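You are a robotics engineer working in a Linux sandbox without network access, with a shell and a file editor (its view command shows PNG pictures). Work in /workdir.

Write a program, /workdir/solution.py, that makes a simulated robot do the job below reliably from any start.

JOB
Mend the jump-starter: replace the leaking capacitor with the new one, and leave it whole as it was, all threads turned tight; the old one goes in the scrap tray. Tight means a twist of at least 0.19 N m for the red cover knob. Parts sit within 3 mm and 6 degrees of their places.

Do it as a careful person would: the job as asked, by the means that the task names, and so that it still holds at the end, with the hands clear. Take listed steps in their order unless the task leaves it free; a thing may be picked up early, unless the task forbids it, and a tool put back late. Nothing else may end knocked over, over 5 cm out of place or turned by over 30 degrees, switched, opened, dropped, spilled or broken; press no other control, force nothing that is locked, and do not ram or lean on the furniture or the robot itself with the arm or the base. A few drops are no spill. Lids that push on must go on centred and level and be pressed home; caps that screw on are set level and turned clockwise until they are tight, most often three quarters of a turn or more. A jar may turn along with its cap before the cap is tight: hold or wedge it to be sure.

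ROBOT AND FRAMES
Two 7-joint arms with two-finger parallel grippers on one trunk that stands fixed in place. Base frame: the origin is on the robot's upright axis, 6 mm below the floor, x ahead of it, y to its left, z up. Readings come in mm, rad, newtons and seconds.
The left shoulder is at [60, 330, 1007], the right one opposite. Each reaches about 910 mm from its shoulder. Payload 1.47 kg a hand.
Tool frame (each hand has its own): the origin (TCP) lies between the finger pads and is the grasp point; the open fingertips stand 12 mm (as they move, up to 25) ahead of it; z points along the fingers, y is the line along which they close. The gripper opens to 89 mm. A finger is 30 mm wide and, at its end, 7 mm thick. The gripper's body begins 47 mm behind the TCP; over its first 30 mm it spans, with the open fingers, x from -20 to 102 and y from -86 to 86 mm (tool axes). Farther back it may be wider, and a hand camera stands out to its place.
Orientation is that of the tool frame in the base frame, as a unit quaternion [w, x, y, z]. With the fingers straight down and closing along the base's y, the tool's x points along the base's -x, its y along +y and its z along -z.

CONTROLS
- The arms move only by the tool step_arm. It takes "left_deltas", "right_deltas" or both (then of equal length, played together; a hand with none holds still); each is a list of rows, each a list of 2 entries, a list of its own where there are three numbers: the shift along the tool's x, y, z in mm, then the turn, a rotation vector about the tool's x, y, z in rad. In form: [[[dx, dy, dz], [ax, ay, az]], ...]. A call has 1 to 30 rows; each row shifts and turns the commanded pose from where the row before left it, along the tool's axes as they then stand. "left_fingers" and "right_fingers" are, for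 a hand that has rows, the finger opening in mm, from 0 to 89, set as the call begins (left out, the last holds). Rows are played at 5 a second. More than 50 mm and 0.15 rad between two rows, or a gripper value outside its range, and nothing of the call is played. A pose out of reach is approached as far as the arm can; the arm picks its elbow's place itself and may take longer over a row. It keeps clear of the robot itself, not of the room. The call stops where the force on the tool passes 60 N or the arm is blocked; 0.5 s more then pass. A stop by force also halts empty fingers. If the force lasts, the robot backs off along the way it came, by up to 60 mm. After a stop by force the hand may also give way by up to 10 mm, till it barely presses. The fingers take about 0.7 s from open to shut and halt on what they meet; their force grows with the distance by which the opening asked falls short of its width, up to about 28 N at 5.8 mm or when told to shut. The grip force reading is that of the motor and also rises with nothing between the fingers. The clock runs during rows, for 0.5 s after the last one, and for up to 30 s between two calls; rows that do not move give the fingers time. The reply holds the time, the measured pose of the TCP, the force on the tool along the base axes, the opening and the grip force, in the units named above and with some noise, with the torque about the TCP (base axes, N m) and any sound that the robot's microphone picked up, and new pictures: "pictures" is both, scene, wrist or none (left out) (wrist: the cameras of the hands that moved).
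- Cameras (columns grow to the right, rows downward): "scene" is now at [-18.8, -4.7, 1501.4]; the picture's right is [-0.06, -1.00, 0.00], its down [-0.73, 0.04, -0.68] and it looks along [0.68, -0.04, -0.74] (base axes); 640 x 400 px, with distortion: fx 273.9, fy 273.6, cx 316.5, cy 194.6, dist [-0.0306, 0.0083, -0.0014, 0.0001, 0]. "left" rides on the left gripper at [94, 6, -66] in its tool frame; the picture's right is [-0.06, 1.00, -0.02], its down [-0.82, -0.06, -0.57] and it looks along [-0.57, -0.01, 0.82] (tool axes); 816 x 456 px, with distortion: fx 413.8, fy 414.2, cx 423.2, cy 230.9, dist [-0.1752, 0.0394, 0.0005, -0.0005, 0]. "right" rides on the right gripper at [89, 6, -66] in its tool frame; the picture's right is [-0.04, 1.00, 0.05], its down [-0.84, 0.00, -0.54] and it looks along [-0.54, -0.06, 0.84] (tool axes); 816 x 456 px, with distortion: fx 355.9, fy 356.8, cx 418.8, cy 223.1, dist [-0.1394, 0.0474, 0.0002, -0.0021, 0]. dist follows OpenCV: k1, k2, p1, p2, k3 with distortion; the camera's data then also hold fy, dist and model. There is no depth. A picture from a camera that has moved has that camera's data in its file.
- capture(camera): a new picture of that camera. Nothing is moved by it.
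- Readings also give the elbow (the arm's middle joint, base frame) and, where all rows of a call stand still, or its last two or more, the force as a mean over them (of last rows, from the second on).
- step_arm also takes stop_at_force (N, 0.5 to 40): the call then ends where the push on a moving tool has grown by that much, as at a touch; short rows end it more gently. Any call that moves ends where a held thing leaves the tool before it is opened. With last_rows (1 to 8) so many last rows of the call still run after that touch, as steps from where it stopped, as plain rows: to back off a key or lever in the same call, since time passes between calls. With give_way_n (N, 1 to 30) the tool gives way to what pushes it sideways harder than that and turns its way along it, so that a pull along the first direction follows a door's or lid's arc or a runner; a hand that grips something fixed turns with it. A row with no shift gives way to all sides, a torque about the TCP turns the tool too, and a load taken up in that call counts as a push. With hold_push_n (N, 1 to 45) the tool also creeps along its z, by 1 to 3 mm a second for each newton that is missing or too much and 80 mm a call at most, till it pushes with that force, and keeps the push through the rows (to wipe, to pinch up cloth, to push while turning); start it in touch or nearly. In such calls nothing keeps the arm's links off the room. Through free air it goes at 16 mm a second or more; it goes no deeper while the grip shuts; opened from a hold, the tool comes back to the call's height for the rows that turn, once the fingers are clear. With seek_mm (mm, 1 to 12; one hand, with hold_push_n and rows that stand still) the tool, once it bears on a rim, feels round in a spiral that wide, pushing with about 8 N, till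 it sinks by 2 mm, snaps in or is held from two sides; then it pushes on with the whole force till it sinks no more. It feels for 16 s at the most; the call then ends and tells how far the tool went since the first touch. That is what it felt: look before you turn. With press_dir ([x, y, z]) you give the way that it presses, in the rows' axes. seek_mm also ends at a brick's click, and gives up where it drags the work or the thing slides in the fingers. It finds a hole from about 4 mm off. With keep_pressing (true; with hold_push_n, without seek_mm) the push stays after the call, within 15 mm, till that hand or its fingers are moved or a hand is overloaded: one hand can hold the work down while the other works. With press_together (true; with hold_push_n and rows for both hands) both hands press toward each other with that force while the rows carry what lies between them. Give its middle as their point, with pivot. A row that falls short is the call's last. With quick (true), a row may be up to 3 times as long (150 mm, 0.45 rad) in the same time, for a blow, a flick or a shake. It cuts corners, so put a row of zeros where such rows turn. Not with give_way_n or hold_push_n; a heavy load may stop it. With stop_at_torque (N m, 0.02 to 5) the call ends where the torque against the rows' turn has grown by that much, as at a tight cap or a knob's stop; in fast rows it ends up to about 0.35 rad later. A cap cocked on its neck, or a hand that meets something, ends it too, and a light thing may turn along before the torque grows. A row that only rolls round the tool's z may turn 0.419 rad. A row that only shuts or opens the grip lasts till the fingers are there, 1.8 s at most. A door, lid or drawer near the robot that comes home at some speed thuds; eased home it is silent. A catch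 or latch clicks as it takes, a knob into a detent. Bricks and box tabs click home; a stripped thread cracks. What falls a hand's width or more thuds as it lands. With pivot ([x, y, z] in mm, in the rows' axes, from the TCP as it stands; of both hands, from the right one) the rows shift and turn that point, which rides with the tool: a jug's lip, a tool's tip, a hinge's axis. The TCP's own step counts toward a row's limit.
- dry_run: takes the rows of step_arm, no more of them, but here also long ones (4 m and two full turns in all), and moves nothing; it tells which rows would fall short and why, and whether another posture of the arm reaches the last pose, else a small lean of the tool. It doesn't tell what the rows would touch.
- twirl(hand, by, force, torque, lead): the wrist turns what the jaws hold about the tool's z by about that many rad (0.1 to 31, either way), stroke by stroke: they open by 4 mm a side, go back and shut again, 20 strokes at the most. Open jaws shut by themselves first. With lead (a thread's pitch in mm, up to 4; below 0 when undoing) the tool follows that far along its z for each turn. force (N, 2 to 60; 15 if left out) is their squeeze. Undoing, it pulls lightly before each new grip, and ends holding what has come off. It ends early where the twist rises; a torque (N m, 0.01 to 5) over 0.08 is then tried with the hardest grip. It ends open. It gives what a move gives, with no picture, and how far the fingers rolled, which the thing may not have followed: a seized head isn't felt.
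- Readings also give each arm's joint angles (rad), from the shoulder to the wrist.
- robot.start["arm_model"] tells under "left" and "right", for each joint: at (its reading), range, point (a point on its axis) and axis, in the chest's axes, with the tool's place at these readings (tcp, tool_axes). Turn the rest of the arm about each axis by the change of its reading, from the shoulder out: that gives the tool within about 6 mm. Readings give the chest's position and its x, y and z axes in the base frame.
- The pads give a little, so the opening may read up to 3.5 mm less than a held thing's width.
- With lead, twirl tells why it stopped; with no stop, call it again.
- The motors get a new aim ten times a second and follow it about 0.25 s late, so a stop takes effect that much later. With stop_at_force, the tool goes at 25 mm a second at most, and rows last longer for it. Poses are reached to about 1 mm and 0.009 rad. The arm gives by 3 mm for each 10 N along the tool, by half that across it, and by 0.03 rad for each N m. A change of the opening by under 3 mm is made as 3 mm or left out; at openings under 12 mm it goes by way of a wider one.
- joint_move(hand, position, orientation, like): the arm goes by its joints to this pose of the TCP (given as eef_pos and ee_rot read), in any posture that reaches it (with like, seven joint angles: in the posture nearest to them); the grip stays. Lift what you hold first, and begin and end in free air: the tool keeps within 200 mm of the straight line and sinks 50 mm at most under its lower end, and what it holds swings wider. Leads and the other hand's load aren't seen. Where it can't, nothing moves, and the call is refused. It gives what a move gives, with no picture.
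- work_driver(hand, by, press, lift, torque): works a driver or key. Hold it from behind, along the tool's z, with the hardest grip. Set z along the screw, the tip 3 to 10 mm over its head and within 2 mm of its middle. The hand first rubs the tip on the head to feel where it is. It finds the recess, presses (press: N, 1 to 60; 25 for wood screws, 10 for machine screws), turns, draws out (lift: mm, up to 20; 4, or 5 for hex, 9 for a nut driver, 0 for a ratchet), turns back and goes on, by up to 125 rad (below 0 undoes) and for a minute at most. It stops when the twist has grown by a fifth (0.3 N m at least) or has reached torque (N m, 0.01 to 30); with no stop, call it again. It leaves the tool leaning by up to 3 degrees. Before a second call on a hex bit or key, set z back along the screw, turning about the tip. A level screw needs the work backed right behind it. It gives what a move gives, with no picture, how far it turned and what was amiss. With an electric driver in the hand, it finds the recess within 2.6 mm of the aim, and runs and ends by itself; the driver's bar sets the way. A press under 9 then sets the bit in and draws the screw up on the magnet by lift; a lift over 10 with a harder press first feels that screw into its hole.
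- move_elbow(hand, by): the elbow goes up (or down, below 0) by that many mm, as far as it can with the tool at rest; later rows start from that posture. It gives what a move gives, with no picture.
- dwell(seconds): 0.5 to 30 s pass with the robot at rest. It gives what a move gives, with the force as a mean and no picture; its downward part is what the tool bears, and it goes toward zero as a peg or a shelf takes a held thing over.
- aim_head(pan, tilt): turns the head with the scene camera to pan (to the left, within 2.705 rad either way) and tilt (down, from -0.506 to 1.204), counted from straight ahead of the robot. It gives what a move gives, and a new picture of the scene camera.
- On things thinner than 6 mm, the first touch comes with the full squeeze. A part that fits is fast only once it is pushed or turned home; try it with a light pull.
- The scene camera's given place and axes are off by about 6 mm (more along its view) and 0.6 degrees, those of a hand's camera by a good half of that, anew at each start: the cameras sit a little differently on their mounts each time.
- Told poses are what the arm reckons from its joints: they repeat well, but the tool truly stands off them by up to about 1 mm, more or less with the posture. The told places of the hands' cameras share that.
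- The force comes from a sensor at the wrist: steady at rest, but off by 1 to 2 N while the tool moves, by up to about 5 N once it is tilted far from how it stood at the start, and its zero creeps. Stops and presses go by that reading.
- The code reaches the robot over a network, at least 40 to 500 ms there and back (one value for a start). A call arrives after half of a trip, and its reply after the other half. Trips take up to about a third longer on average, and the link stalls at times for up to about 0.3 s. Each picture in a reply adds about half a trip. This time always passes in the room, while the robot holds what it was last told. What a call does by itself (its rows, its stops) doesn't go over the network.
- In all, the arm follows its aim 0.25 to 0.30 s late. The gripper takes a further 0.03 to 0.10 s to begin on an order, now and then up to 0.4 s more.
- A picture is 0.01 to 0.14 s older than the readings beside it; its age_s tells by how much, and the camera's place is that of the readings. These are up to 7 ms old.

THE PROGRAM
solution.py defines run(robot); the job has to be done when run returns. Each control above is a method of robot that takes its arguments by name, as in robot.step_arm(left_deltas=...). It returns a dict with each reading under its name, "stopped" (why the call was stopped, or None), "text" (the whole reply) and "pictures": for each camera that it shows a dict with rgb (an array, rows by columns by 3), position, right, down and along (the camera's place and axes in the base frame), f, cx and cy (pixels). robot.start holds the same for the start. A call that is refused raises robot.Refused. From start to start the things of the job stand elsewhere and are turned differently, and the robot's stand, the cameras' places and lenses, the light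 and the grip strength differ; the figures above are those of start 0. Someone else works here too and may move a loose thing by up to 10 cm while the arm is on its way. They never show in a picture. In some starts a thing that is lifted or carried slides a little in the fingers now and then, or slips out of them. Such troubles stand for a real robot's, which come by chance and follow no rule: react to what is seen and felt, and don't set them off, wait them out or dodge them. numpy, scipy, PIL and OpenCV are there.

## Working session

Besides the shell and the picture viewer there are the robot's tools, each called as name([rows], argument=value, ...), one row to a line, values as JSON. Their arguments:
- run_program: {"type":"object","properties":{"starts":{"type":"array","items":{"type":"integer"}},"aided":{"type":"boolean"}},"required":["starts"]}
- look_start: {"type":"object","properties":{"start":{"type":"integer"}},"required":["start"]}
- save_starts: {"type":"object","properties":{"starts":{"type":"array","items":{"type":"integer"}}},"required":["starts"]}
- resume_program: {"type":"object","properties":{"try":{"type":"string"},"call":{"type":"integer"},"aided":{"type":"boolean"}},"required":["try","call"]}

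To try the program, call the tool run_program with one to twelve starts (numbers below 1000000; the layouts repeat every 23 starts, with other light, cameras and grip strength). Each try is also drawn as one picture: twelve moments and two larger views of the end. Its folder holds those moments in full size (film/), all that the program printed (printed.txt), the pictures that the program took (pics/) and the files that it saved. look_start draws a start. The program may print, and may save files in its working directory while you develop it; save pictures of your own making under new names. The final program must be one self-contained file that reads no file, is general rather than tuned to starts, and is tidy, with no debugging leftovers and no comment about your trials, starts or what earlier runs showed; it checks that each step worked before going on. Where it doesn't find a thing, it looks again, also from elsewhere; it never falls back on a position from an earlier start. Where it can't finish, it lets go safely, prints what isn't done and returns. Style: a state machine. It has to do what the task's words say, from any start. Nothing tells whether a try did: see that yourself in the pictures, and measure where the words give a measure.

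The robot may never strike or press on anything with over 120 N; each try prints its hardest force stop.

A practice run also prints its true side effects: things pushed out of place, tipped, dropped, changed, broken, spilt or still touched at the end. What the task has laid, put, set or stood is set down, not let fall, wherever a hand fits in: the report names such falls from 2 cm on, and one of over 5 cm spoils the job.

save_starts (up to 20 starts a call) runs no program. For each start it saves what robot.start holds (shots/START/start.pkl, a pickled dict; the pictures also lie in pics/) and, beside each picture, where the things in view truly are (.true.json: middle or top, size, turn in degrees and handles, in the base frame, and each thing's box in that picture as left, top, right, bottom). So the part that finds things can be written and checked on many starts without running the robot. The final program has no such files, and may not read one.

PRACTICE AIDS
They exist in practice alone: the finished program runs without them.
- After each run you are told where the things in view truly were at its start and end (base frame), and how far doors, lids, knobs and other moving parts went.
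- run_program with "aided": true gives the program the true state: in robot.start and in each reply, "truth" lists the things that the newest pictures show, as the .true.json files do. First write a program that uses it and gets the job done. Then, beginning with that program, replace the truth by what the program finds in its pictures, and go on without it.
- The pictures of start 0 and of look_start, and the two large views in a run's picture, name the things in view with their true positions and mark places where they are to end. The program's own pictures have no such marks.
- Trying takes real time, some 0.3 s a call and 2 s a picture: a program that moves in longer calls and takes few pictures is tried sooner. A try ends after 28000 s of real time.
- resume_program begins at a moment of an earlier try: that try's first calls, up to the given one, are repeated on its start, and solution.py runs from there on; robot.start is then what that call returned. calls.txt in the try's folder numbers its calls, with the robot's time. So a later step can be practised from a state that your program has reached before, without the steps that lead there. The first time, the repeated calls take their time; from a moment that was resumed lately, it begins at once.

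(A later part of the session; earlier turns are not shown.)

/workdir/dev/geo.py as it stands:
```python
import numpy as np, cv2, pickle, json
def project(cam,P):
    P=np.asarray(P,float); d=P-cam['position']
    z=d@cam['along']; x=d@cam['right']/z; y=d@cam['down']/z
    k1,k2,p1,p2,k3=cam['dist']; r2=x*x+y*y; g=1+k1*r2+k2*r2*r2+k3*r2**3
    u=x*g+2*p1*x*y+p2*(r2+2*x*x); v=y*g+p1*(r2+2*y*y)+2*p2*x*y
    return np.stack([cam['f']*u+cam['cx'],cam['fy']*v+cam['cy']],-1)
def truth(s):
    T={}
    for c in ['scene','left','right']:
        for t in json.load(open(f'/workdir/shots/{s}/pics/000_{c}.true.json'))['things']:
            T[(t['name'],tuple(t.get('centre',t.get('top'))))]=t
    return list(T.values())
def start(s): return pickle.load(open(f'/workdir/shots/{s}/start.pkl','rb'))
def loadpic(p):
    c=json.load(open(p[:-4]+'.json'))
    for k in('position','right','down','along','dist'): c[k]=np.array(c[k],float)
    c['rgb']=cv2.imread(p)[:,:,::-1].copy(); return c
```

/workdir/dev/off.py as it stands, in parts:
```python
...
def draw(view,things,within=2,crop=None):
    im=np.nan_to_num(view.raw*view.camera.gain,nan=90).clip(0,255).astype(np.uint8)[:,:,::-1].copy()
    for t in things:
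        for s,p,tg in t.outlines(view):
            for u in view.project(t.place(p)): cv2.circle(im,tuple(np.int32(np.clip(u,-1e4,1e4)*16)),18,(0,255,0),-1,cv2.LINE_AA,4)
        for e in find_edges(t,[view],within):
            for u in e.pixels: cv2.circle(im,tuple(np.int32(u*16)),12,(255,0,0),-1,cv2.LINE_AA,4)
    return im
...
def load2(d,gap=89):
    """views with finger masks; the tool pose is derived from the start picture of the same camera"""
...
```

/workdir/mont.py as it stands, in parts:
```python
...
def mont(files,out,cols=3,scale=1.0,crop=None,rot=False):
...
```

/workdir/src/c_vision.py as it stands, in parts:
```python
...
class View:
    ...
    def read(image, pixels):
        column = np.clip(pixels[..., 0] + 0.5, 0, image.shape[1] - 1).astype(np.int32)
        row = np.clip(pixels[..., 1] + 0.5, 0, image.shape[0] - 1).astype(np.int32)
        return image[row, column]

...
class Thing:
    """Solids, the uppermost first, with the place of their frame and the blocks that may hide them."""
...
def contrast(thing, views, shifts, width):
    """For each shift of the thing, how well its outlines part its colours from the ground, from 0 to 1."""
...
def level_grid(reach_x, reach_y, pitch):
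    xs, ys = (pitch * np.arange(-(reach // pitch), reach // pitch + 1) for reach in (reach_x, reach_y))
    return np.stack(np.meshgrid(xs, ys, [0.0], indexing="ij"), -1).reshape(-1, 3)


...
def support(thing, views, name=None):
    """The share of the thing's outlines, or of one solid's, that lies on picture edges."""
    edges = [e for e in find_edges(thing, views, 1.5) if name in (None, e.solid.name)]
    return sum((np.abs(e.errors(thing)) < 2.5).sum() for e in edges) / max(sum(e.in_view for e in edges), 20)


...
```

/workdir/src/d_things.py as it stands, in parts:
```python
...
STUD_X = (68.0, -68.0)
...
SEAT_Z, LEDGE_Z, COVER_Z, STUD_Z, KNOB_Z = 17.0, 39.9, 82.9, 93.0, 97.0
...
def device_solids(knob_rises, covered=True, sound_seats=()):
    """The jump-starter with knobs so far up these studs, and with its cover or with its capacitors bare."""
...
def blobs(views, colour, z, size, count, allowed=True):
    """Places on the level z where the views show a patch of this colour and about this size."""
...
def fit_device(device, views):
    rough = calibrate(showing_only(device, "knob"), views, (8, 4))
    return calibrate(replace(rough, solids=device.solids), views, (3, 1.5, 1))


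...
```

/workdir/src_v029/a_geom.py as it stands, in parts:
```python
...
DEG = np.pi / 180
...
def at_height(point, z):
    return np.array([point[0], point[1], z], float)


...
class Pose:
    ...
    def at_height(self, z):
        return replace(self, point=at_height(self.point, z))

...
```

run_program(starts=[300,301,302,303,304,305,306,307,308,309,310,311])

```text
start 300: the program ran to its end; ended at 716 s after 363 calls; force stops 0; side effects: none; picture: runs/034_start300/film.png
truly, at the start (base frame, mm): capacitor middle [804.0, 196.0, 770.0], turned 20.0 degrees; black cover middle [703.0, 151.0, 801.0], turned -76.0 degrees; red cover knob middle [687.0, 216.0, 829.0], turned -76.0 degrees; red cover knob middle [720.0, 86.0, 829.0], turned -76.0 degrees; jump scrap top [689.0, -44.0, 744.0], turned -73.0 degrees; boxed cell middle [605.0, -167.0, 758.0], turned -76.0 degrees; scrap tray middle [689.0, -44.0, 755.0], turned -73.0 degrees; card pack middle [739.0, -158.0, 753.0], turned -132.0 degrees; shipping label middle [733.0, -331.0, 816.0], turned -85.0 degrees; jump-starter case middle [703.0, 151.0, 786.0], turned -76.0 degrees
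truly, at the end (base frame, mm): black cover middle [700.0, 150.0, 801.0], turned -82.0 degrees; red cover knob middle [691.0, 216.0, 829.0], turned -91.0 degrees; red cover knob middle [708.0, 84.0, 829.0], turned -58.0 degrees; leaking capacitor middle [688.0, -43.0, 774.0], turned 135.0 degrees; jump scrap top [689.0, -44.0, 744.0], turned -73.0 degrees; shipping label middle [733.0, -331.0, 816.0], turned -85.0 degrees; shipping box front bottom flap middle [711.0, -500.0, 742.0], turned to 0.0 degrees (shut 90.0, open 0.0); shipping box left bottom flap middle [734.0, -480.0, 749.0], turned to 0.0 degrees (shut 90.0, open 0.0); shipping box back bottom flap middle [612.0, -612.0, 752.0], turned to 0.0 degrees (shut 90.0, open 0.0); label feeder middle [766.0, -328.0, 778.0], turned -85.0 degrees; shipping box right bottom flap middle [594.0, -637.0, 745.0], turned to -0.0 degrees (shut 90.0, open 0.0); shipping box left wall middle [796.0, -535.0, 749.0], turned to 2.0 degrees (shut 90.0, open 0.0); boxed cell middle [605.0, -167.0, 758.0], turned -76.0 degrees; shipping box back wall middle [676.0, -669.0, 752.0], turned to 178.0 degrees (shut 90.0, open 0.0); jump-starter case middle [699.0, 150.0, 786.0], turned -82.0 degrees; card pack middle [739.0, -158.0, 753.0], turned -132.0 degrees
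truly, parts that move: shipping box front bottom flap turns from 90 (shut) to 0 (open) degrees: 0 at the start, 0 to 0 on the way, 0 at the end; shipping box left bottom flap turns from 90 (shut) to 0 (open) degrees: 0 at the start, 0 to 0 on the way, 0 at the end; shipping box back bottom flap turns from 90 (shut) to 0 (open) degrees: 0 at the start, 0 to 0 on the way, 0 at the end; shipping box right bottom flap turns from 90 (shut) to 0 (open) degrees: -0 at the start, -0 to -0 on the way, -0 at the end; shipping box left wall turns from 90 (shut) to 0 (open) degrees: 2 at the start, 2 to 2 on the way, 2 at the end; shipping box back wall turns from 90 (shut) to 0 (open) degrees: 178 at the start, 178 to 178 on the way, 178 at the end
The left knob is turned to 0.39 N m.
The right knob is turned to 0.39 N m.
The capacitor is replaced, the jump-starter is closed and the old one is in the scrap tray.

start 301: the program ran to its end; ended at 830 s after 380 calls; force stops 0; side effects: none; picture: runs/034_start301/film.png
truly, at the start (base frame, mm): capacitor middle [552.0, 8.0, 763.0], turned -42.0 degrees; black cover middle [643.0, 9.0, 794.0], turned -89.0 degrees; red cover knob middle [641.0, 76.0, 822.0], turned -89.0 degrees; red cover knob middle [644.0, -58.0, 822.0], turned -89.0 degrees; jump scrap top [624.0, -173.0, 737.0], turned -81.0 degrees; boxed cell middle [567.0, -319.0, 753.0], turned -93.0 degrees; scrap tray middle [624.0, -173.0, 748.0], turned -81.0 degrees; jump-starter case middle [642.0, 9.0, 779.0], turned -89.0 degrees; card pack middle [692.0, -362.0, 746.0], turned -128.0 degrees
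truly, at the end (base frame, mm): black cover middle [643.0, 8.0, 794.0], turned -89.0 degrees; red cover knob middle [641.0, 76.0, 822.0], turned 4.0 degrees; red cover knob middle [643.0, -58.0, 822.0], turned -1.0 degrees; leaking capacitor middle [623.0, -172.0, 767.0], turned 99.0 degrees; jump scrap top [624.0, -173.0, 737.0], turned -81.0 degrees; shipping label middle [647.0, -494.0, 809.0], turned -90.0 degrees; label feeder middle [680.0, -493.0, 771.0], turned -90.0 degrees; boxed cell middle [567.0, -319.0, 753.0], turned -93.0 degrees; card pack middle [692.0, -362.0, 746.0], turned -128.0 degrees; shipping box left bottom flap middle [553.0, -666.0, 742.0], turned to 0.0 degrees (shut 90.0, open 0.0); scrap tray middle [624.0, -173.0, 748.0], turned -81.0 degrees; shipping box front bottom flap middle [532.0, -688.0, 735.0], turned to 0.0 degrees (shut 90.0, open 0.0); shipping box left wall middle [620.0, -713.0, 742.0], turned to 2.0 degrees (shut 90.0, open 0.0); shipping box left top flap middle [688.0, -760.0, 742.0], turned to 0.0 degrees (shut 90.0, open 0.0)
truly, parts that move: shipping box left bottom flap turns from 90 (shut) to 0 (open) degrees: 0 at the start, 0 to 0 on the way, 0 at the end; shipping box front bottom flap turns from 90 (shut) to 0 (open) degrees: 0 at the start, 0 to 0 on the way, 0 at the end; shipping box left wall turns from 90 (shut) to 0 (open) degrees: 2 at the start, 2 to 2 on the way, 2 at the end; shipping box left top flap turns from 90 (shut) to 0 (open) degrees: 0 at the start, 0 to 0 on the way, 0 at the end; shipping box front top flap turns from 90 (shut) to 0 (open) degrees: 0 at the start, 0 to 0 on the way, 0 at the end
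The left knob is turned to 0.48 N m.
The right knob is turned to 0.38 N m.
The capacitor is replaced, the jump-starter is closed and the old one is in the scrap tray.

start 302: the program ran to its end; ended at 781 s after 383 calls; force stops 0; side effects: none; picture: runs/034_start302/film.png
truly, at the start (base frame, mm): capacitor middle [772.0, 219.0, 766.0], turned -94.0 degrees; black cover middle [672.0, 149.0, 797.0], turned -98.0 degrees; red cover knob middle [682.0, 216.0, 825.0], turned -98.0 degrees; red cover knob middle [663.0, 82.0, 825.0], turned -98.0 degrees; jump scrap top [664.0, -12.0, 740.0], turned -97.0 degrees; jump-starter case middle [671.0, 149.0, 782.0], turned -98.0 degrees; boxed cell middle [629.0, -161.0, 755.0], turned -114.0 degrees
truly, at the end (base frame, mm): black cover middle [671.0, 149.0, 797.0], turned -97.0 degrees; red cover knob middle [679.0, 216.0, 825.0], turned -103.0 degrees; red cover knob middle [662.0, 82.0, 825.0], turned -105.0 degrees; leaking capacitor middle [663.0, -14.0, 770.0], turned -97.0 degrees; jump scrap top [664.0, -12.0, 740.0], turned -97.0 degrees; shipping label middle [697.0, -331.0, 811.0], turned -88.0 degrees; shipping box back bottom flap middle [581.0, -586.0, 747.0], turned to 0.0 degrees (shut 90.0, open 0.0); shipping box front bottom flap middle [693.0, -486.0, 738.0], turned to -0.0 degrees (shut 90.0, open 0.0); shipping box left bottom flap middle [718.0, -468.0, 744.0], turned to 0.0 degrees (shut 90.0, open 0.0); label feeder middle [730.0, -330.0, 773.0], turned -88.0 degrees; shipping box right bottom flap middle [562.0, -609.0, 740.0], turned to -0.0 degrees (shut 90.0, open 0.0); shipping box back wall middle [639.0, -650.0, 747.0], turned to 178.0 degrees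 (shut 90.0, open 0.0); shipping box middle [751.0, -550.0, 738.0], turned -138.0 degrees; shipping box left wall middle [773.0, -530.0, 744.0], turned to 2.0 degrees (shut 90.0, open 0.0); boxed cell middle [629.0, -161.0, 755.0], turned -114.0 degrees; card pack middle [715.0, -199.0, 747.0], turned -92.0 degrees
truly, parts that move: shipping box back bottom flap turns from 90 (shut) to 0 (open) degrees: 0 at the start, 0 to 0 on the way, 0 at the end; shipping box front bottom flap turns from 90 (shut) to 0 (open) degrees: -0 at the start, -0 to -0 on the way, -0 at the end; shipping box left bottom flap turns from 90 (shut) to 0 (open) degrees: 0 at the start, 0 to 0 on the way, 0 at the end; shipping box right bottom flap turns from 90 (shut) to 0 (open) degrees: -0 at the start, -0 to -0 on the way, -0 at the end; shipping box back wall turns from 90 (shut) to 0 (open) degrees: 178 at the start, 178 to 178 on the way, 178 at the end; shipping box left wall turns from 90 (shut) to 0 (open) degrees: 2 at the start, 2 to 2 on the way, 2 at the end
The left knob is turned to 0.39 N m.
The right knob is turned to 0.42 N m.
The capacitor is replaced, the jump-starter is closed and the old one is in the scrap tray.

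start 303: the program ran to its end; ended at 932 s after 418 calls; force stops 0; side effects: none; picture: runs/034_start303/film.png
truly, at the start (base frame, mm): capacitor middle [691.0, 232.0, 781.0], turned -123.0 degrees; black cover middle [707.0, 45.0, 814.0], turned -85.0 degrees; red cover knob middle [701.0, 117.0, 844.0], turned -85.0 degrees; red cover knob middle [714.0, -28.0, 844.0], turned -85.0 degrees; jump scrap top [652.0, -130.0, 752.0], turned -86.0 degrees; boxed cell middle [589.0, -259.0, 767.0], turned -130.0 degrees; scrap tray middle [652.0, -130.0, 763.0], turned -86.0 degrees; card pack middle [676.0, -293.0, 760.0], turned -131.0 degrees; shipping label middle [678.0, -460.0, 823.0], turned -90.0 degrees; jump-starter case middle [706.0, 44.0, 798.0], turned -85.0 degrees
truly, at the end (base frame, mm): black cover middle [709.0, 44.0, 814.0], turned -86.0 degrees; red cover knob middle [702.0, 117.0, 844.0], turned 40.0 degrees; red cover knob middle [715.0, -28.0, 844.0], turned -110.0 degrees; leaking capacitor middle [654.0, -130.0, 784.0], turned -40.0 degrees; jump scrap top [652.0, -130.0, 752.0], turned -86.0 degrees; shipping label middle [678.0, -460.0, 823.0], turned -90.0 degrees; label feeder middle [711.0, -460.0, 786.0], turned -90.0 degrees; boxed cell middle [589.0, -259.0, 767.0], turned -130.0 degrees; card pack middle [676.0, -293.0, 760.0], turned -131.0 degrees; shipping box left bottom flap middle [605.0, -601.0, 757.0], turned to 0.0 degrees (shut 90.0, open 0.0); shipping box front bottom flap middle [580.0, -619.0, 750.0], turned to 0.0 degrees (shut 90.0, open 0.0); shipping box left wall middle [662.0, -661.0, 757.0], turned to 2.0 degrees (shut 90.0, open 0.0); shipping box back bottom flap middle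 [472.0, -722.0, 759.0], turned to 0.0 degrees (shut 90.0, open 0.0); scrap tray middle [652.0, -130.0, 763.0], turned -86.0 degrees; shipping box left top flap middle [718.0, -721.0, 757.0], turned to 0.0 degrees (shut 90.0, open 0.0); shipping box right bottom flap middle [452.0, -746.0, 753.0], turned to -0.0 degrees (shut 90.0, open 0.0)
truly, parts that move: shipping box left bottom flap turns from 90 (shut) to 0 (open) degrees: 0 at the start, 0 to 0 on the way, 0 at the end; shipping box front bottom flap turns from 90 (shut) to 0 (open) degrees: 0 at the start, 0 to 0 on the way, 0 at the end; shipping box left wall turns from 90 (shut) to 0 (open) degrees: 2 at the start, 2 to 2 on the way, 2 at the end; shipping box back bottom flap turns from 90 (shut) to 0 (open) degrees: 0 at the start, 0 to 0 on the way, 0 at the end; shipping box left top flap turns from 90 (shut) to 0 (open) degrees: 0 at the start, 0 to 0 on the way, 0 at the end; shipping box right bottom flap turns from 90 (shut) to 0 (open) degrees: -0 at the start, -0 to -0 on the way, -0 at the end
The left knob is turned to 0.36 N m.
The right knob is turned to 0.38 N m.
The capacitor is replaced, the jump-starter is closed and the old one is in the scrap tray.

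start 304: the program ran to its end; ended at 957 s after 436 calls; force stops 0; side effects: none; picture: runs/034_start304/film.png
truly, at the start (base frame, mm): capacitor middle [806.0, 149.0, 767.0], turned 135.0 degrees; black cover middle [696.0, 73.0, 797.0], turned -79.0 degrees; red cover knob middle [683.0, 138.0, 825.0], turned -79.0 degrees; red cover knob middle [710.0, 8.0, 825.0], turned -79.0 degrees; jump scrap top [688.0, -146.0, 741.0], turned -72.0 degrees; scrap tray middle [688.0, -146.0, 752.0], turned -72.0 degrees; jump-starter case middle [695.0, 73.0, 782.0], turned -79.0 degrees; boxed cell middle [621.0, -362.0, 756.0], turned -65.0 degrees; card pack middle [743.0, -276.0, 749.0], turned -31.0 degrees
truly, at the end (base frame, mm): black cover middle [696.0, 72.0, 797.0], turned -78.0 degrees; red cover knob middle [681.0, 137.0, 825.0], turned 80.0 degrees; red cover knob middle [709.0, 7.0, 825.0], turned -37.0 degrees; leaking capacitor middle [690.0, -148.0, 771.0], turned -38.0 degrees; jump scrap top [688.0, -147.0, 741.0], turned -72.0 degrees; shipping label middle [730.0, -442.0, 812.0], turned -85.0 degrees; boxed cell middle [621.0, -362.0, 756.0], turned -65.0 degrees; label feeder middle [763.0, -439.0, 775.0], turned -85.0 degrees; card pack middle [743.0, -276.0, 749.0], turned -31.0 degrees; shipping box left bottom flap middle [715.0, -626.0, 745.0], turned to 0.0 degrees (shut 90.0, open 0.0); shipping box front bottom flap middle [691.0, -644.0, 739.0], turned to 0.0 degrees (shut 90.0, open 0.0); scrap tray middle [688.0, -147.0, 752.0], turned -72.0 degrees; shipping box back bottom flap middle [586.0, -751.0, 748.0], turned to 0.0 degrees (shut 90.0, open 0.0); shipping box left wall middle [774.0,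 -683.0, 745.0], turned to 2.0 degrees (shut 90.0, open 0.0); shipping box right bottom flap middle [568.0, -775.0, 742.0], turned to -0.0 degrees (shut 90.0, open 0.0); jump-starter case middle [694.0, 72.0, 782.0], turned -78.0 degrees
truly, parts that move: shipping box left bottom flap turns from 90 (shut) to 0 (open) degrees: 0 at the start, 0 to 0 on the way, 0 at the end; shipping box front bottom flap turns from 90 (shut) to 0 (open) degrees: 0 at the start, 0 to 0 on the way, 0 at the end; shipping box back bottom flap turns from 90 (shut) to 0 (open) degrees: 0 at the start, 0 to 0 on the way, 0 at the end; shipping box left wall turns from 90 (shut) to 0 (open) degrees: 2 at the start, 2 to 2 on the way, 2 at the end; shipping box right bottom flap turns from 90 (shut) to 0 (open) degrees: -0 at the start, -0 to -0 on the way, -0 at the end
fit_capacitor: the new capacitor is not where it was
The left knob is turned to 0.42 N m.
The right knob is turned to 0.39 N m.
The capacitor is replaced, the jump-starter is closed and the old one is in the scrap tray.

start 305: the program ran to its end; ended at 918 s after 401 calls; force stops 0; side effects: none; picture: runs/034_start305/film.png
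truly, at the start (base frame, mm): capacitor middle [572.0, 260.0, 771.0], turned -103.0 degrees; black cover middle [673.0, 135.0, 802.0], turned -84.0 degrees; red cover knob middle [665.0, 204.0, 831.0], turned -84.0 degrees; red cover knob middle [680.0, 66.0, 831.0], turned -84.0 degrees; jump scrap top [694.0, -31.0, 744.0], turned -85.0 degrees; jump-starter case middle [672.0, 135.0, 787.0], turned -84.0 degrees; boxed cell middle [617.0, -276.0, 782.0], turned -75.0 degrees; scrap tray middle [694.0, -31.0, 754.0], turned -85.0 degrees; card pack middle [727.0, -180.0, 751.0], turned -42.0 degrees; shipping label middle [720.0, -369.0, 815.0], turned -85.0 degrees
truly, at the end (base frame, mm): black cover middle [672.0, 136.0, 802.0], turned -84.0 degrees; red cover knob middle [664.0, 205.0, 831.0], turned 29.0 degrees; red cover knob middle [678.0, 67.0, 831.0], turned -51.0 degrees; leaking capacitor middle [695.0, -30.0, 774.0], turned 120.0 degrees; jump scrap top [694.0, -31.0, 744.0], turned -85.0 degrees; shipping label middle [720.0, -369.0, 815.0], turned -85.0 degrees; boxed cell middle [617.0, -276.0, 782.0], turned -75.0 degrees; label feeder middle [753.0, -366.0, 777.0], turned -85.0 degrees; shipping box left wall middle [676.0, -564.0, 748.0], turned to 2.0 degrees (shut 90.0, open 0.0); shipping box left bottom flap middle [607.0, -609.0, 748.0], turned to 0.0 degrees (shut 90.0, open 0.0); shipping box left top flap middle [745.0, -519.0, 748.0], turned to 0.0 degrees (shut 90.0, open 0.0); shipping box middle [692.0, -590.0, 742.0], turned -57.0 degrees; shipping box front bottom flap middle [620.0, -637.0, 742.0], turned to 0.0 degrees (shut 90.0, open 0.0); shipping box front top flap middle [765.0, -542.0, 742.0], turned to 0.0 degrees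 (shut 90.0, open 0.0); card pack middle [727.0, -180.0, 751.0], turned -42.0 degrees; jump-starter case middle [670.0, 136.0, 787.0], turned -84.0 degrees
truly, parts that move: shipping box left wall turns from 90 (shut) to 0 (open) degrees: 2 at the start, 2 to 2 on the way, 2 at the end; shipping box left bottom flap turns from 90 (shut) to 0 (open) degrees: 0 at the start, 0 to 0 on the way, 0 at the end; shipping box left top flap turns from 90 (shut) to 0 (open) degrees: 0 at the start, 0 to 0 on the way, 0 at the end; shipping box front bottom flap turns from 90 (shut) to 0 (open) degrees: 0 at the start, 0 to 0 on the way, 0 at the end; shipping box front top flap turns from 90 (shut) to 0 (open) degrees: 0 at the start, 0 to 0 on the way, 0 at the end; shipping box back wall turns from 90 (shut) to 0 (open) degrees: 178 at the start, 178 to 178 on the way, 178 at the end
survey: the jump-starter is not to be seen
survey: the jump-starter is not to be seen
fit_knob: the right knob is not where it was
The left knob is turned to 0.42 N m.
The right knob is turned to 0.55 N m.
The capacitor is replaced, the jump-starter is closed and the old one is in the scrap tray.

start 306: the program ran to its end; ended at 851 s after 407 calls; force stops 0; side effects: none; picture: runs/034_start306/film.png
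truly, at the start (base frame, mm): capacitor middle [664.0, 132.0, 765.0], turned -129.0 degrees; black cover middle [668.0, -33.0, 799.0], turned -87.0 degrees; red cover knob middle [664.0, 42.0, 831.0], turned -87.0 degrees; red cover knob middle [672.0, -109.0, 831.0], turned -87.0 degrees; jump scrap top [641.0, -224.0, 735.0], turned -104.0 degrees; jump-starter case middle [667.0, -33.0, 782.0], turned -87.0 degrees; boxed cell middle [563.0, -392.0, 775.0], turned -20.0 degrees
truly, at the end (base frame, mm): black cover middle [672.0, -34.0, 799.0], turned -88.0 degrees; red cover knob middle [668.0, 42.0, 831.0], turned -68.0 degrees; red cover knob middle [673.0, -109.0, 831.0], turned -20.0 degrees; leaking capacitor middle [639.0, -226.0, 769.0], turned -78.0 degrees; jump scrap top [641.0, -224.0, 735.0], turned -104.0 degrees; boxed cell middle [563.0, -392.0, 775.0], turned -20.0 degrees; shipping label middle [675.0, -532.0, 806.0], turned -89.0 degrees; label feeder middle [708.0, -532.0, 769.0], turned -89.0 degrees; card pack middle [703.0, -373.0, 743.0], turned -148.0 degrees; scrap tray middle [641.0, -224.0, 746.0], turned -104.0 degrees; shipping box left bottom flap middle [683.0, -699.0, 739.0], turned to 0.0 degrees (shut 90.0, open 0.0); shipping box front bottom flap middle [663.0, -721.0, 733.0], turned to 0.0 degrees (shut 90.0, open 0.0); shipping box left wall middle [751.0, -745.0, 739.0], turned to 2.0 degrees (shut 90.0, open 0.0)
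truly, parts that move: shipping box left bottom flap turns from 90 (shut) to 0 (open) degrees: 0 at the start, 0 to 0 on the way, 0 at the end; shipping box front bottom flap turns from 90 (shut) to 0 (open) degrees: 0 at the start, 0 to 0 on the way, 0 at the end; shipping box left wall turns from 90 (shut) to 0 (open) degrees: 2 at the start, 2 to 2 on the way, 2 at the end
remove_cover: the cover has slipped out of the fingers
The right knob is turned to 0.39 N m.
The left knob is turned to 0.40 N m.
The capacitor is replaced, the jump-starter is closed and the old one is in the scrap tray.

start 307: the program ran to its end; ended at 815 s after 419 calls; force stops 0; side effects: none; picture: runs/034_start307/film.png
truly, at the start (base frame, mm): capacitor middle [638.0, 137.0, 768.0], turned 163.0 degrees; black cover middle [685.0, -15.0, 802.0], turned -87.0 degrees; red cover knob middle [681.0, 59.0, 833.0], turned -87.0 degrees; red cover knob middle [690.0, -90.0, 833.0], turned -87.0 degrees; jump scrap top [659.0, -205.0, 739.0], turned -90.0 degrees; boxed cell middle [585.0, -338.0, 755.0], turned -60.0 degrees; scrap tray middle [659.0, -205.0, 749.0], turned -90.0 degrees; jump-starter case middle [684.0, -15.0, 786.0], turned -87.0 degrees; card pack middle [692.0, -347.0, 748.0], turned -130.0 degrees
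truly, at the end (base frame, mm): black cover middle [686.0, -14.0, 802.0], turned -87.0 degrees; red cover knob middle [681.0, 60.0, 833.0], turned -63.0 degrees; red cover knob middle [690.0, -89.0, 833.0], turned -155.0 degrees; leaking capacitor middle [662.0, -205.0, 772.0], turned -64.0 degrees; jump scrap top [659.0, -205.0, 739.0], turned -90.0 degrees; shipping label middle [705.0, -512.0, 810.0], turned -87.0 degrees; boxed cell middle [585.0, -338.0, 755.0], turned -60.0 degrees; card pack middle [692.0, -347.0, 748.0], turned -130.0 degrees; label feeder middle [738.0, -511.0, 772.0], turned -87.0 degrees; shipping box left bottom flap middle [612.0, -652.0, 743.0], turned to 0.0 degrees (shut 90.0, open 0.0); scrap tray middle [659.0, -205.0, 749.0], turned -90.0 degrees; shipping box front bottom flap middle [595.0, -677.0, 737.0], turned to 0.0 degrees (shut 90.0, open 0.0); shipping box left wall middle [685.0, -691.0, 743.0], turned to 2.0 degrees (shut 90.0, open 0.0); shipping box left top flap middle [758.0, -729.0, 743.0], turned to 0.0 degrees (shut 90.0, open 0.0); shipping box back bottom flap middle [525.0, -810.0, 746.0], turned to 0.0 degrees (shut 90.0, open 0.0); shipping box front top flap middle [747.0, -758.0, 737.0], turned to 0.0 degrees (shut 90.0, open 0.0)
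truly, parts that move: shipping box left bottom flap turns from 90 (shut) to 0 (open) degrees: 0 at the start, 0 to 0 on the way, 0 at the end; shipping box front bottom flap turns from 90 (shut) to 0 (open) degrees: 0 at the start, 0 to 0 on the way, 0 at the end; shipping box left wall turns from 90 (shut) to 0 (open) degrees: 2 at the start, 2 to 2 on the way, 2 at the end; shipping box left top flap turns from 90 (shut) to 0 (open) degrees: 0 at the start, 0 to 0 on the way, 0 at the end; shipping box back bottom flap turns from 90 (shut) to 0 (open) degrees: 0 at the start, 0 to 0 on the way, 0 at the end; shipping box front top flap turns from 90 (shut) to 0 (open) degrees: 0 at the start, 0 to 0 on the way, 0 at the end
remove_knob: the left knob has slipped out of the fingers
The right knob is turned to 0.40 N m.
The left knob is turned to 0.42 N m.
The capacitor is replaced, the jump-starter is closed and the old one is in the scrap tray.

start 308: the program ran to its end; ended at 726 s after 390 calls; force stops 0; side effects: none; picture: runs/034_start308/film.png
truly, at the start (base frame, mm): capacitor middle [599.0, 8.0, 769.0], turned -50.0 degrees; black cover middle [687.0, 66.0, 800.0], turned -93.0 degrees; red cover knob middle [691.0, 135.0, 828.0], turned -93.0 degrees; red cover knob middle [684.0, -2.0, 828.0], turned -93.0 degrees; jump scrap top [673.0, -103.0, 742.0], turned -103.0 degrees; boxed cell middle [642.0, -298.0, 757.0], turned -88.0 degrees; scrap tray middle [673.0, -103.0, 753.0], turned -103.0 degrees; card pack middle [726.0, -276.0, 751.0], turned -70.0 degrees; jump-starter case middle [687.0, 66.0, 785.0], turned -93.0 degrees
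truly, at the end (base frame, mm): black cover middle [689.0, 67.0, 800.0], turned -93.0 degrees; red cover knob middle [691.0, 135.0, 828.0], turned -59.0 degrees; red cover knob middle [685.0, -1.0, 828.0], turned -60.0 degrees; leaking capacitor middle [673.0, -103.0, 773.0], turned -50.0 degrees; jump scrap top [673.0, -103.0, 742.0], turned -103.0 degrees; shipping label middle [725.0, -414.0, 813.0], turned -84.0 degrees; boxed cell middle [642.0, -298.0, 757.0], turned -88.0 degrees; label feeder middle [758.0, -411.0, 776.0], turned -84.0 degrees; card pack middle [726.0, -276.0, 751.0], turned -70.0 degrees; shipping box left bottom flap middle [618.0, -645.0, 747.0], turned to 0.0 degrees (shut 90.0, open 0.0); shipping box left wall middle [696.0, -619.0, 747.0], turned to 2.0 degrees (shut 90.0, open 0.0); shipping box front bottom flap middle [625.0, -675.0, 740.0], turned to 0.0 degrees (shut 90.0, open 0.0); shipping box middle [706.0, -647.0, 740.0], turned -71.0 degrees; shipping box left top flap middle [774.0, -592.0, 747.0], turned to 0.0 degrees (shut 90.0, open 0.0); scrap tray middle [673.0, -103.0, 753.0], turned -103.0 degrees; jump-starter case middle [687.0, 67.0, 785.0], turned -93.0 degrees
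truly, parts that move: shipping box left bottom flap turns from 90 (shut) to 0 (open) degrees: 0 at the start, 0 to 0 on the way, 0 at the end; shipping box left wall turns from 90 (shut) to 0 (open) degrees: 2 at the start, 2 to 2 on the way, 2 at the end; shipping box front bottom flap turns from 90 (shut) to 0 (open) degrees: 0 at the start, 0 to 0 on the way, 0 at the end; shipping box left top flap turns from 90 (shut) to 0 (open) degrees: 0 at the start, 0 to 0 on the way, 0 at the end; shipping box front top flap turns from 90 (shut) to 0 (open) degrees: 0 at the start, 0 to 0 on the way, 0 at the end
The left knob is turned to 0.31 N m.
The right knob is turned to 0.30 N m.
The capacitor is replaced, the jump-starter is closed and the old one is in the scrap tray.

start 309: the program ran to its end; ended at 747 s after 361 calls; force stops 0; side effects: none; picture: runs/034_start309/film.png
truly, at the start (base frame, mm): capacitor middle [548.0, 247.0, 780.0], turned 80.0 degrees; black cover middle [655.0, 210.0, 813.0], turned -90.0 degrees; red cover knob middle [654.0, 283.0, 844.0], turned -90.0 degrees; red cover knob middle [655.0, 138.0, 844.0], turned -90.0 degrees; jump scrap top [658.0, 29.0, 752.0], turned -93.0 degrees; scrap tray middle [658.0, 29.0, 762.0], turned -93.0 degrees; boxed cell middle [614.0, -202.0, 766.0], turned -107.0 degrees; card pack middle [699.0, -130.0, 760.0], turned -43.0 degrees; jump-starter case middle [654.0, 210.0, 797.0], turned -90.0 degrees; shipping label middle [693.0, -308.0, 823.0], turned -85.0 degrees; leaflet middle [854.0, 130.0, 881.0], turned -88.0 degrees; label feeder middle [726.0, -305.0, 786.0], turned -85.0 degrees
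truly, at the end (base frame, mm): black cover middle [655.0, 211.0, 813.0], turned -89.0 degrees; red cover knob middle [653.0, 283.0, 844.0], turned -57.0 degrees; red cover knob middle [655.0, 138.0, 844.0], turned 24.0 degrees; leaking capacitor middle [661.0, 34.0, 784.0], turned 81.0 degrees; jump scrap top [658.0, 29.0, 752.0], turned -93.0 degrees; shipping box left bottom flap middle [616.0, -464.0, 756.0], turned to 0.0 degrees (shut 90.0, open 0.0); shipping label middle [693.0, -308.0, 823.0], turned -85.0 degrees; shipping box front bottom flap middle [605.0, -493.0, 750.0], turned to 0.0 degrees (shut 90.0, open 0.0); shipping box left wall middle [696.0, -484.0, 756.0], turned to 2.0 degrees (shut 90.0, open 0.0); label feeder middle [726.0, -305.0, 786.0], turned -85.0 degrees; shipping box back bottom flap middle [569.0, -638.0, 759.0], turned to 0.0 degrees (shut 90.0, open 0.0); jump-starter case middle [653.0, 210.0, 797.0], turned -89.0 degrees; boxed cell middle [614.0, -202.0, 766.0], turned -107.0 degrees; shipping box left top flap middle [776.0, -504.0, 756.0], turned to 0.0 degrees (shut 90.0, open 0.0); shipping box right bottom flap middle [565.0, -668.0, 752.0], turned to -0.0 degrees (shut 90.0, open 0.0); shipping box front top flap middle [773.0, -534.0, 750.0], turned to 0.0 degrees (shut 90.0, open 0.0)
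truly, parts that move: shipping box left bottom flap turns from 90 (shut) to 0 (open) degrees: 0 at the start, 0 to 0 on the way, 0 at the end; shipping box front bottom flap turns from 90 (shut) to 0 (open) degrees: 0 at the start, 0 to 0 on the way, 0 at the end; shipping box left wall turns from 90 (shut) to 0 (open) degrees: 2 at the start, 2 to 2 on the way, 2 at the end; shipping box back bottom flap turns from 90 (shut) to 0 (open) degrees: 0 at the start, 0 to 0 on the way, 0 at the end; shipping box left top flap turns from 90 (shut) to 0 (open) degrees: 0 at the start, 0 to 0 on the way, 0 at the end; shipping box right bottom flap turns from 90 (shut) to 0 (open) degrees: -0 at the start, -0 to -0 on the way, -0 at the end; shipping box front top flap turns from 90 (shut) to 0 (open) degrees: 0 at the start, 0 to 0 on the way, 0 at the end
The left knob is turned to 0.39 N m.
The right knob is turned to 0.42 N m.
The capacitor is replaced, the jump-starter is closed and the old one is in the scrap tray.

start 310: the program ran to its end; ended at 775 s after 382 calls; force stops 0; side effects: none; picture: runs/034_start310/film.png
truly, at the start (base frame, mm): capacitor middle [806.0, 21.0, 770.0], turned 151.0 degrees; black cover middle [684.0, -5.0, 805.0], turned -97.0 degrees; red cover knob middle [693.0, 72.0, 837.0], turned -97.0 degrees; red cover knob middle [675.0, -81.0, 837.0], turned -97.0 degrees; jump scrap top [665.0, -179.0, 739.0], turned -94.0 degrees; boxed cell middle [598.0, -325.0, 755.0], turned -109.0 degrees; scrap tray middle [665.0, -179.0, 750.0], turned -94.0 degrees; card pack middle [676.0, -324.0, 748.0], turned -111.0 degrees; jump-starter case middle [683.0, -5.0, 788.0], turned -97.0 degrees
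truly, at the end (base frame, mm): black cover middle [684.0, -4.0, 805.0], turned -97.0 degrees; red cover knob middle [693.0, 72.0, 837.0], turned 112.0 degrees; red cover knob middle [674.0, -81.0, 837.0], turned 124.0 degrees; leaking capacitor middle [663.0, -179.0, 774.0], turned -87.0 degrees; jump scrap top [665.0, -179.0, 739.0], turned -94.0 degrees; shipping label middle [692.0, -499.0, 810.0], turned -88.0 degrees; boxed cell middle [598.0, -325.0, 755.0], turned -109.0 degrees; label feeder middle [725.0, -498.0, 773.0], turned -88.0 degrees; card pack middle [676.0, -324.0, 748.0], turned -111.0 degrees; scrap tray middle [665.0, -179.0, 750.0], turned -94.0 degrees; shipping box left bottom flap middle [619.0, -719.0, 744.0], turned to 0.0 degrees (shut 90.0, open 0.0); shipping box left wall middle [699.0, -698.0, 744.0], turned to 2.0 degrees (shut 90.0, open 0.0); shipping box left top flap middle [779.0, -677.0, 744.0], turned to 0.0 degrees (shut 90.0, open 0.0); shipping box front bottom flap middle [623.0, -749.0, 737.0], turned to 0.0 degrees (shut 90.0, open 0.0); shipping box middle [707.0, -727.0, 737.0], turned -75.0 degrees
truly, parts that move: shipping box left bottom flap turns from 90 (shut) to 0 (open) degrees: 0 at the start, 0 to 0 on the way, 0 at the end; shipping box left wall turns from 90 (shut) to 0 (open) degrees: 2 at the start, 2 to 2 on the way, 2 at the end; shipping box left top flap turns from 90 (shut) to 0 (open) degrees: 0 at the start, 0 to 0 on the way, 0 at the end; shipping box front bottom flap turns from 90 (shut) to 0 (open) degrees: 0 at the start, 0 to 0 on the way, 0 at the end; shipping box front top flap turns from 90 (shut) to 0 (open) degrees: 0 at the start, 0 to 0 on the way, 0 at the end
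The right knob is turned to 0.41 N m.
The left knob is turned to 0.46 N m.
The capacitor is replaced, the jump-starter is closed and the old one is in the scrap tray.

start 311: the program ran to its end; ended at 979 s after 448 calls; force stops 0; side effects: none; picture: runs/034_start311/film.png
truly, at the start (base frame, mm): capacitor middle [607.0, 190.0, 779.0], turned 55.0 degrees; black cover middle [718.0, 80.0, 810.0], turned -93.0 degrees; red cover knob middle [722.0, 148.0, 839.0], turned -93.0 degrees; red cover knob middle [714.0, 11.0, 839.0], turned -93.0 degrees; jump scrap top [696.0, -100.0, 752.0], turned -93.0 degrees; boxed cell middle [624.0, -249.0, 768.0], turned -44.0 degrees; scrap tray middle [696.0, -100.0, 763.0], turned -93.0 degrees; card pack middle [737.0, -235.0, 760.0], turned -107.0 degrees; shipping label middle [741.0, -400.0, 824.0], turned -84.0 degrees
truly, at the end (base frame, mm): black cover middle [717.0, 78.0, 810.0], turned -94.0 degrees; red cover knob middle [720.0, 147.0, 839.0], turned -67.0 degrees; red cover knob middle [712.0, 10.0, 839.0], turned -93.0 degrees; leaking capacitor middle [696.0, -101.0, 783.0], turned -34.0 degrees; jump scrap top [696.0, -100.0, 752.0], turned -93.0 degrees; shipping label middle [741.0, -400.0, 824.0], turned -84.0 degrees; boxed cell middle [624.0, -249.0, 768.0], turned -44.0 degrees; label feeder middle [774.0, -397.0, 786.0], turned -84.0 degrees; shipping box left bottom flap middle [699.0, -625.0, 757.0], turned to 0.0 degrees (shut 90.0, open 0.0); shipping box left wall middle [770.0, -583.0, 757.0], turned to 2.0 degrees (shut 90.0, open 0.0); card pack middle [737.0, -235.0, 760.0], turned -107.0 degrees; shipping box front bottom flap middle [711.0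, -653.0, 750.0], turned to 0.0 degrees (shut 90.0, open 0.0); shipping box left top flap middle [841.0, -542.0, 757.0], turned to 0.0 degrees (shut 90.0, open 0.0); scrap tray middle [696.0, -100.0, 763.0], turned -93.0 degrees; jump-starter case middle [715.0, 79.0, 795.0], turned -94.0 degrees
truly, parts that move: shipping box left bottom flap turns from 90 (shut) to 0 (open) degrees: 0 at the start, 0 to 0 on the way, 0 at the end; shipping box left wall turns from 90 (shut) to 0 (open) degrees: 2 at the start, 2 to 2 on the way, 2 at the end; shipping box front bottom flap turns from 90 (shut) to 0 (open) degrees: 0 at the start, 0 to 0 on the way, 0 at the end; shipping box left top flap turns from 90 (shut) to 0 (open) degrees: 0 at the start, 0 to 0 on the way, 0 at the end
The left knob is turned to 0.35 N m.
The right knob is turned to 0.34 N m.
The capacitor is replaced, the jump-starter is closed and the old one is in the scrap tray.
```

View /workdir/runs/034_start305/film.png

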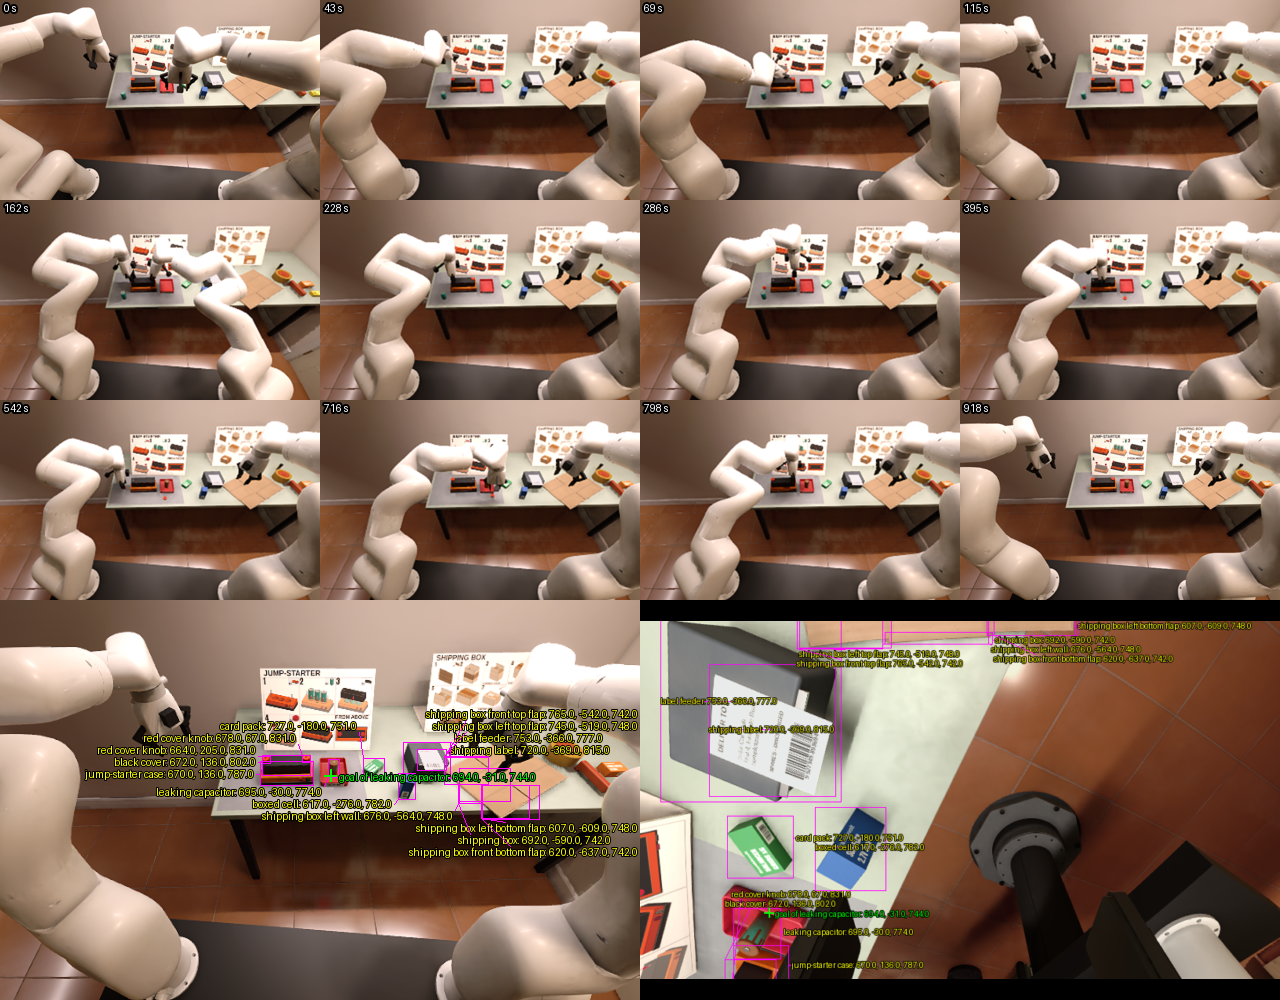

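```bash
cd /workdir && ls runs/034_start305 runs/034_start305/pics | head -60; head -40 runs/034_start305/calls.txt | cut -c1-200; cat mont.py; sed -n 1,60p dev/off.py
```

```text
runs/034_start305:
calls.txt
film
film.png
pics
printed.txt
solution.py

runs/034_start305/pics:
000_left.json
000_left.png
000_right.json
000_right.png
000_scene.json
000_scene.png
005_right.json
005_right.png
008_right.json
008_right.png
012_left.json
012_left.png
014_left.json
014_left.png
019_right.json
019_right.png
022_right.json
022_right.png
026_left.json
026_left.png
028_left.json
028_left.png
033_right.json
033_right.png
036_right.json
036_right.png
040_left.json
040_left.png
042_left.json
042_left.png
045_left.json
045_left.png
047_left.json
047_left.png
050_left.json
050_left.png
053_left.json
053_left.png
057_right.json
057_right.png
060_right.json
060_right.png
062_right.json
062_right.png
065_right.json
065_right.png
069_left.json
069_left.png
071_left.json
071_left.png
078_right.json
1 4.8 s joint_move
2 9.8 s joint_move
3 12.7 s step_arm
4 13.1 s capture
5 15.4 s step_arm
6 15.8 s capture
7 18.9 s step_arm
8 22.0 s step_arm
9 22.4 s capture
10 24.7 s step_arm
11 25.2 s capture
12 29.1 s joint_move
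13 30.2 s joint_move
14 33.1 s step_arm
15 33.6 s capture
16 36.0 s step_arm
17 36.4 s capture
18 39.4 s step_arm
19 42.5 s step_arm
20 42.9 s capture
21 45.1 s step_arm
22 45.7 s capture
23 49.4 s joint_move
24 50.7 s joint_move
25 53.4 s step_arm
26 53.8 s capture
27 56.1 s step_arm
28 56.5 s capture
29 59.5 s step_arm
30 62.5 s step_arm
31 62.8 s capture
32 65.8 s step_arm
33 66.2 s capture
34 69.2 s step_arm
35 69.6 s capture
36 74.2 s step_arm
37 74.7 s capture
38 78.1 s step_arm
39 78.5 s capture
40 81.0 s step_arm
import sys,cv2,numpy as np
def mont(files,out,cols=3,scale=1.0,crop=None,rot=False):
    ims=[]
    for f in files:
        im=cv2.imread(f) if isinstance(f,str) else f
        if crop: im=im[crop[1]:crop[3],crop[0]:crop[2]]
        if rot: im=im[::-1,::-1].copy()
        im=cv2.resize(im,None,fx=scale,fy=scale,interpolation=cv2.INTER_CUBIC if scale>1 else cv2.INTER_AREA)
        ims.append(im)
    h=max(i.shape[0] for i in ims); w=max(i.shape[1] for i in ims)
    rows=(len(ims)+cols-1)//cols
    M=np.zeros((rows*h,cols*w,3),np.uint8)
    for k,i in enumerate(ims):
        M[k//cols*h:k//cols*h+i.shape[0],k%cols*w:k%cols*w+i.shape[1]]=i
    cv2.imwrite(out,M)
import glob,json,time,sys
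exec(open('/workdir/src/a_geom.py').read()); exec(open('/workdir/src/b_arm.py').read()); exec(open('/workdir/src/c_vision.py').read())
import os
if os.path.exists('/workdir/src/d_things.py'): exec(open('/workdir/src/d_things.py').read())
sys.path.insert(0,'/workdir'); sys.path.insert(0,'/workdir/dev')
from mont import mont
from geo import loadpic
np.set_printoptions(precision=2,suppress=True,linewidth=200)
def draw(view,things,within=2,crop=None):
    im=np.nan_to_num(view.raw*view.camera.gain,nan=90).clip(0,255).astype(np.uint8)[:,:,::-1].copy()
    for t in things:
        for s,p,tg in t.outlines(view):
            for u in view.project(t.place(p)): cv2.circle(im,tuple(np.int32(np.clip(u,-1e4,1e4)*16)),18,(0,255,0),-1,cv2.LINE_AA,4)
        for e in find_edges(t,[view],within):
            for u in e.pixels: cv2.circle(im,tuple(np.int32(u*16)),12,(255,0,0),-1,cv2.LINE_AA,4)
    return im
def load(d):
    cams={'left':Camera(),'right':Camera()}
    fs=[f for f in sorted(glob.glob(d+'/pics/*.png')) if 'scene' not in f and '/000_' not in f]
    return cams,[View(loadpic(f),cams['left' if 'left' in f else 'right']) for f in fs]
from geo import start as _st
import pickle
def load2(d,gap=89):
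    """views with finger masks; the tool pose is derived from the start picture of the same camera"""
    cams={'left':Camera(),'right':Camera()}; V=[]
    for f in sorted(glob.glob(d+'/pics/*.png')):
        if 'scene' in f or '/000_' in f: continue
        side='left' if 'left' in f else 'right'
        p=loadpic(f); p0=loadpic(d+f'/pics/000_{side}.png'); A=lambda p:np.array([p['right'],p['down'],p['along']]).T
        R=A(p)@A(p0).T@np.diag([-1.,1,-1]); tcp=p['position']-R@[91,6,-66]
        V.append(View(p,cams[side],[tcp+h@R.T for h in finger_hulls(gap)]))
    return cams,V
```

```bash
cd /workdir && cat > dev/t12.py <<'EOF'
exec(open('/workdir/dev/off.py').read())
d=sys.argv[1]
cams,V=load2(d)
ims=[]
for k in range(int(sys.argv[2])):
    views=V[4*k:4*k+4]
    for c in cams.values(): c.mount=np.zeros(6)
    solids, guesses = device_solids({0: 0.0, 1: 0.0}), []
    for z in np.arange(815.0, 876.0, 15.0):
        spots = blobs(views, "red", z - 4, 28, 14)
        for left in spots:
            for right in spots:
                scale = np.linalg.norm(left - right) / np.ptp(STUD_X)
                if 0.9 < scale < 1.25 and left[1] - right[1] > abs(left[0] - right[0]):
                    guess = Thing(solids, at_height((left + right) / 2, z - KNOB_Z * scale),
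                                  np.arctan2(left[1] - right[1], left[0] - right[0]), scale)
                    fit = np.mean([contrast(guess, [view], level_grid(6, 6, 3.0), 4).max() for view in views])
                    guesses.append((fit, guess))
    print('vantage',k,len(guesses))
    for n,(f, guess) in enumerate(sorted(guesses, key=lambda pair: -pair[0])[:3]):
        device = fit_device(guess, views)
        print('  fit %.2f'%f,guess.origin,'%.3f'%guess.scale,'->',device.origin,'%.3f %.1f'%(device.scale,device.yaw/DEG),{s.name:round(support(device,views,s.name),2) for s in solids})
        if n==0: ims+=[draw(v,[device]) for v in views[1:]]
        for view in views: view.camera.mount = np.zeros(6)
mont(ims,'/tmp/m.png',3,0.6,rot=True)
EOF
python3 dev/t12.py runs/034_start305 3
```

```text
vantage 0 40
  fit 0.77 [668.5  124.5  763.12] 0.999 -> [671.53 131.71 741.7 ] 1.016 96.2 {'knob 0': np.float64(0.59), 'knob 1': np.float64(0.69), 'cover': np.float64(0.88), 'case': np.float64(0.8)}
  fit 0.35 [650.5  127.5  766.78] 0.961 -> [652.74 131.16 759.3 ] 0.963 81.7 {'knob 0': np.float64(0.72), 'knob 1': np.float64(0.18), 'cover': np.float64(0.23), 'case': np.float64(0.14)}
  fit 0.32 [653.5  129.   736.97] 1.114 -> [655.88 132.5  727.04] 1.101 83.6 {'knob 0': np.float64(0.93), 'knob 1': np.float64(0.24), 'cover': np.float64(0.2), 'case': np.float64(0.12)}
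vantage 1 32
  fit 0.33 [677.5  135.   763.22] 1.152 -> [676.68 134.33 757.04] 1.139 96.1 {'knob 0': np.float64(0.18), 'knob 1': np.float64(0.27), 'cover': np.float64(0.22), 'case': np.float64(0.16)}
  fit 0.29 [851.5   67.5  752.18] 0.957 -> [853.64  67.58 755.35] 0.925 64.7 {'knob 0': np.float64(0.2), 'knob 1': np.float64(0.1), 'cover': np.float64(0.16), 'case': np.float64(0.06)}
  fit 0.26 [860.5  145.5  737.37] 0.955 -> [855.94 145.18 739.92] 0.953 96.9 {'knob 0': np.float64(0.24), 'knob 1': np.float64(0.22), 'cover': np.float64(0.13), 'case': np.float64(0.08)}
vantage 2 39
  fit 0.71 [671.5  133.5  748.12] 0.999 -> [671.93 136.19 738.89] 1.021 96.2 {'knob 0': np.float64(1.0), 'knob 1': np.float64(0.86), 'cover': np.float64(0.97), 'case': np.float64(0.97)}
  fit 0.67 [670.   144.   730.74] 1.023 -> [670.81 142.54 729.85] 1.051 96.4 {'knob 0': np.float64(0.64), 'knob 1': np.float64(0.46), 'cover': np.float64(0.86), 'case': np.float64(0.75)}
  fit 0.61 [671.5 123.  769.5] 0.933 -> [673.97 118.03 770.72] 0.920 96.6 {'knob 0': np.float64(0.44), 'knob 1': np.float64(0.44), 'cover': np.float64(0.71), 'case': np.float64(0.6)}
```

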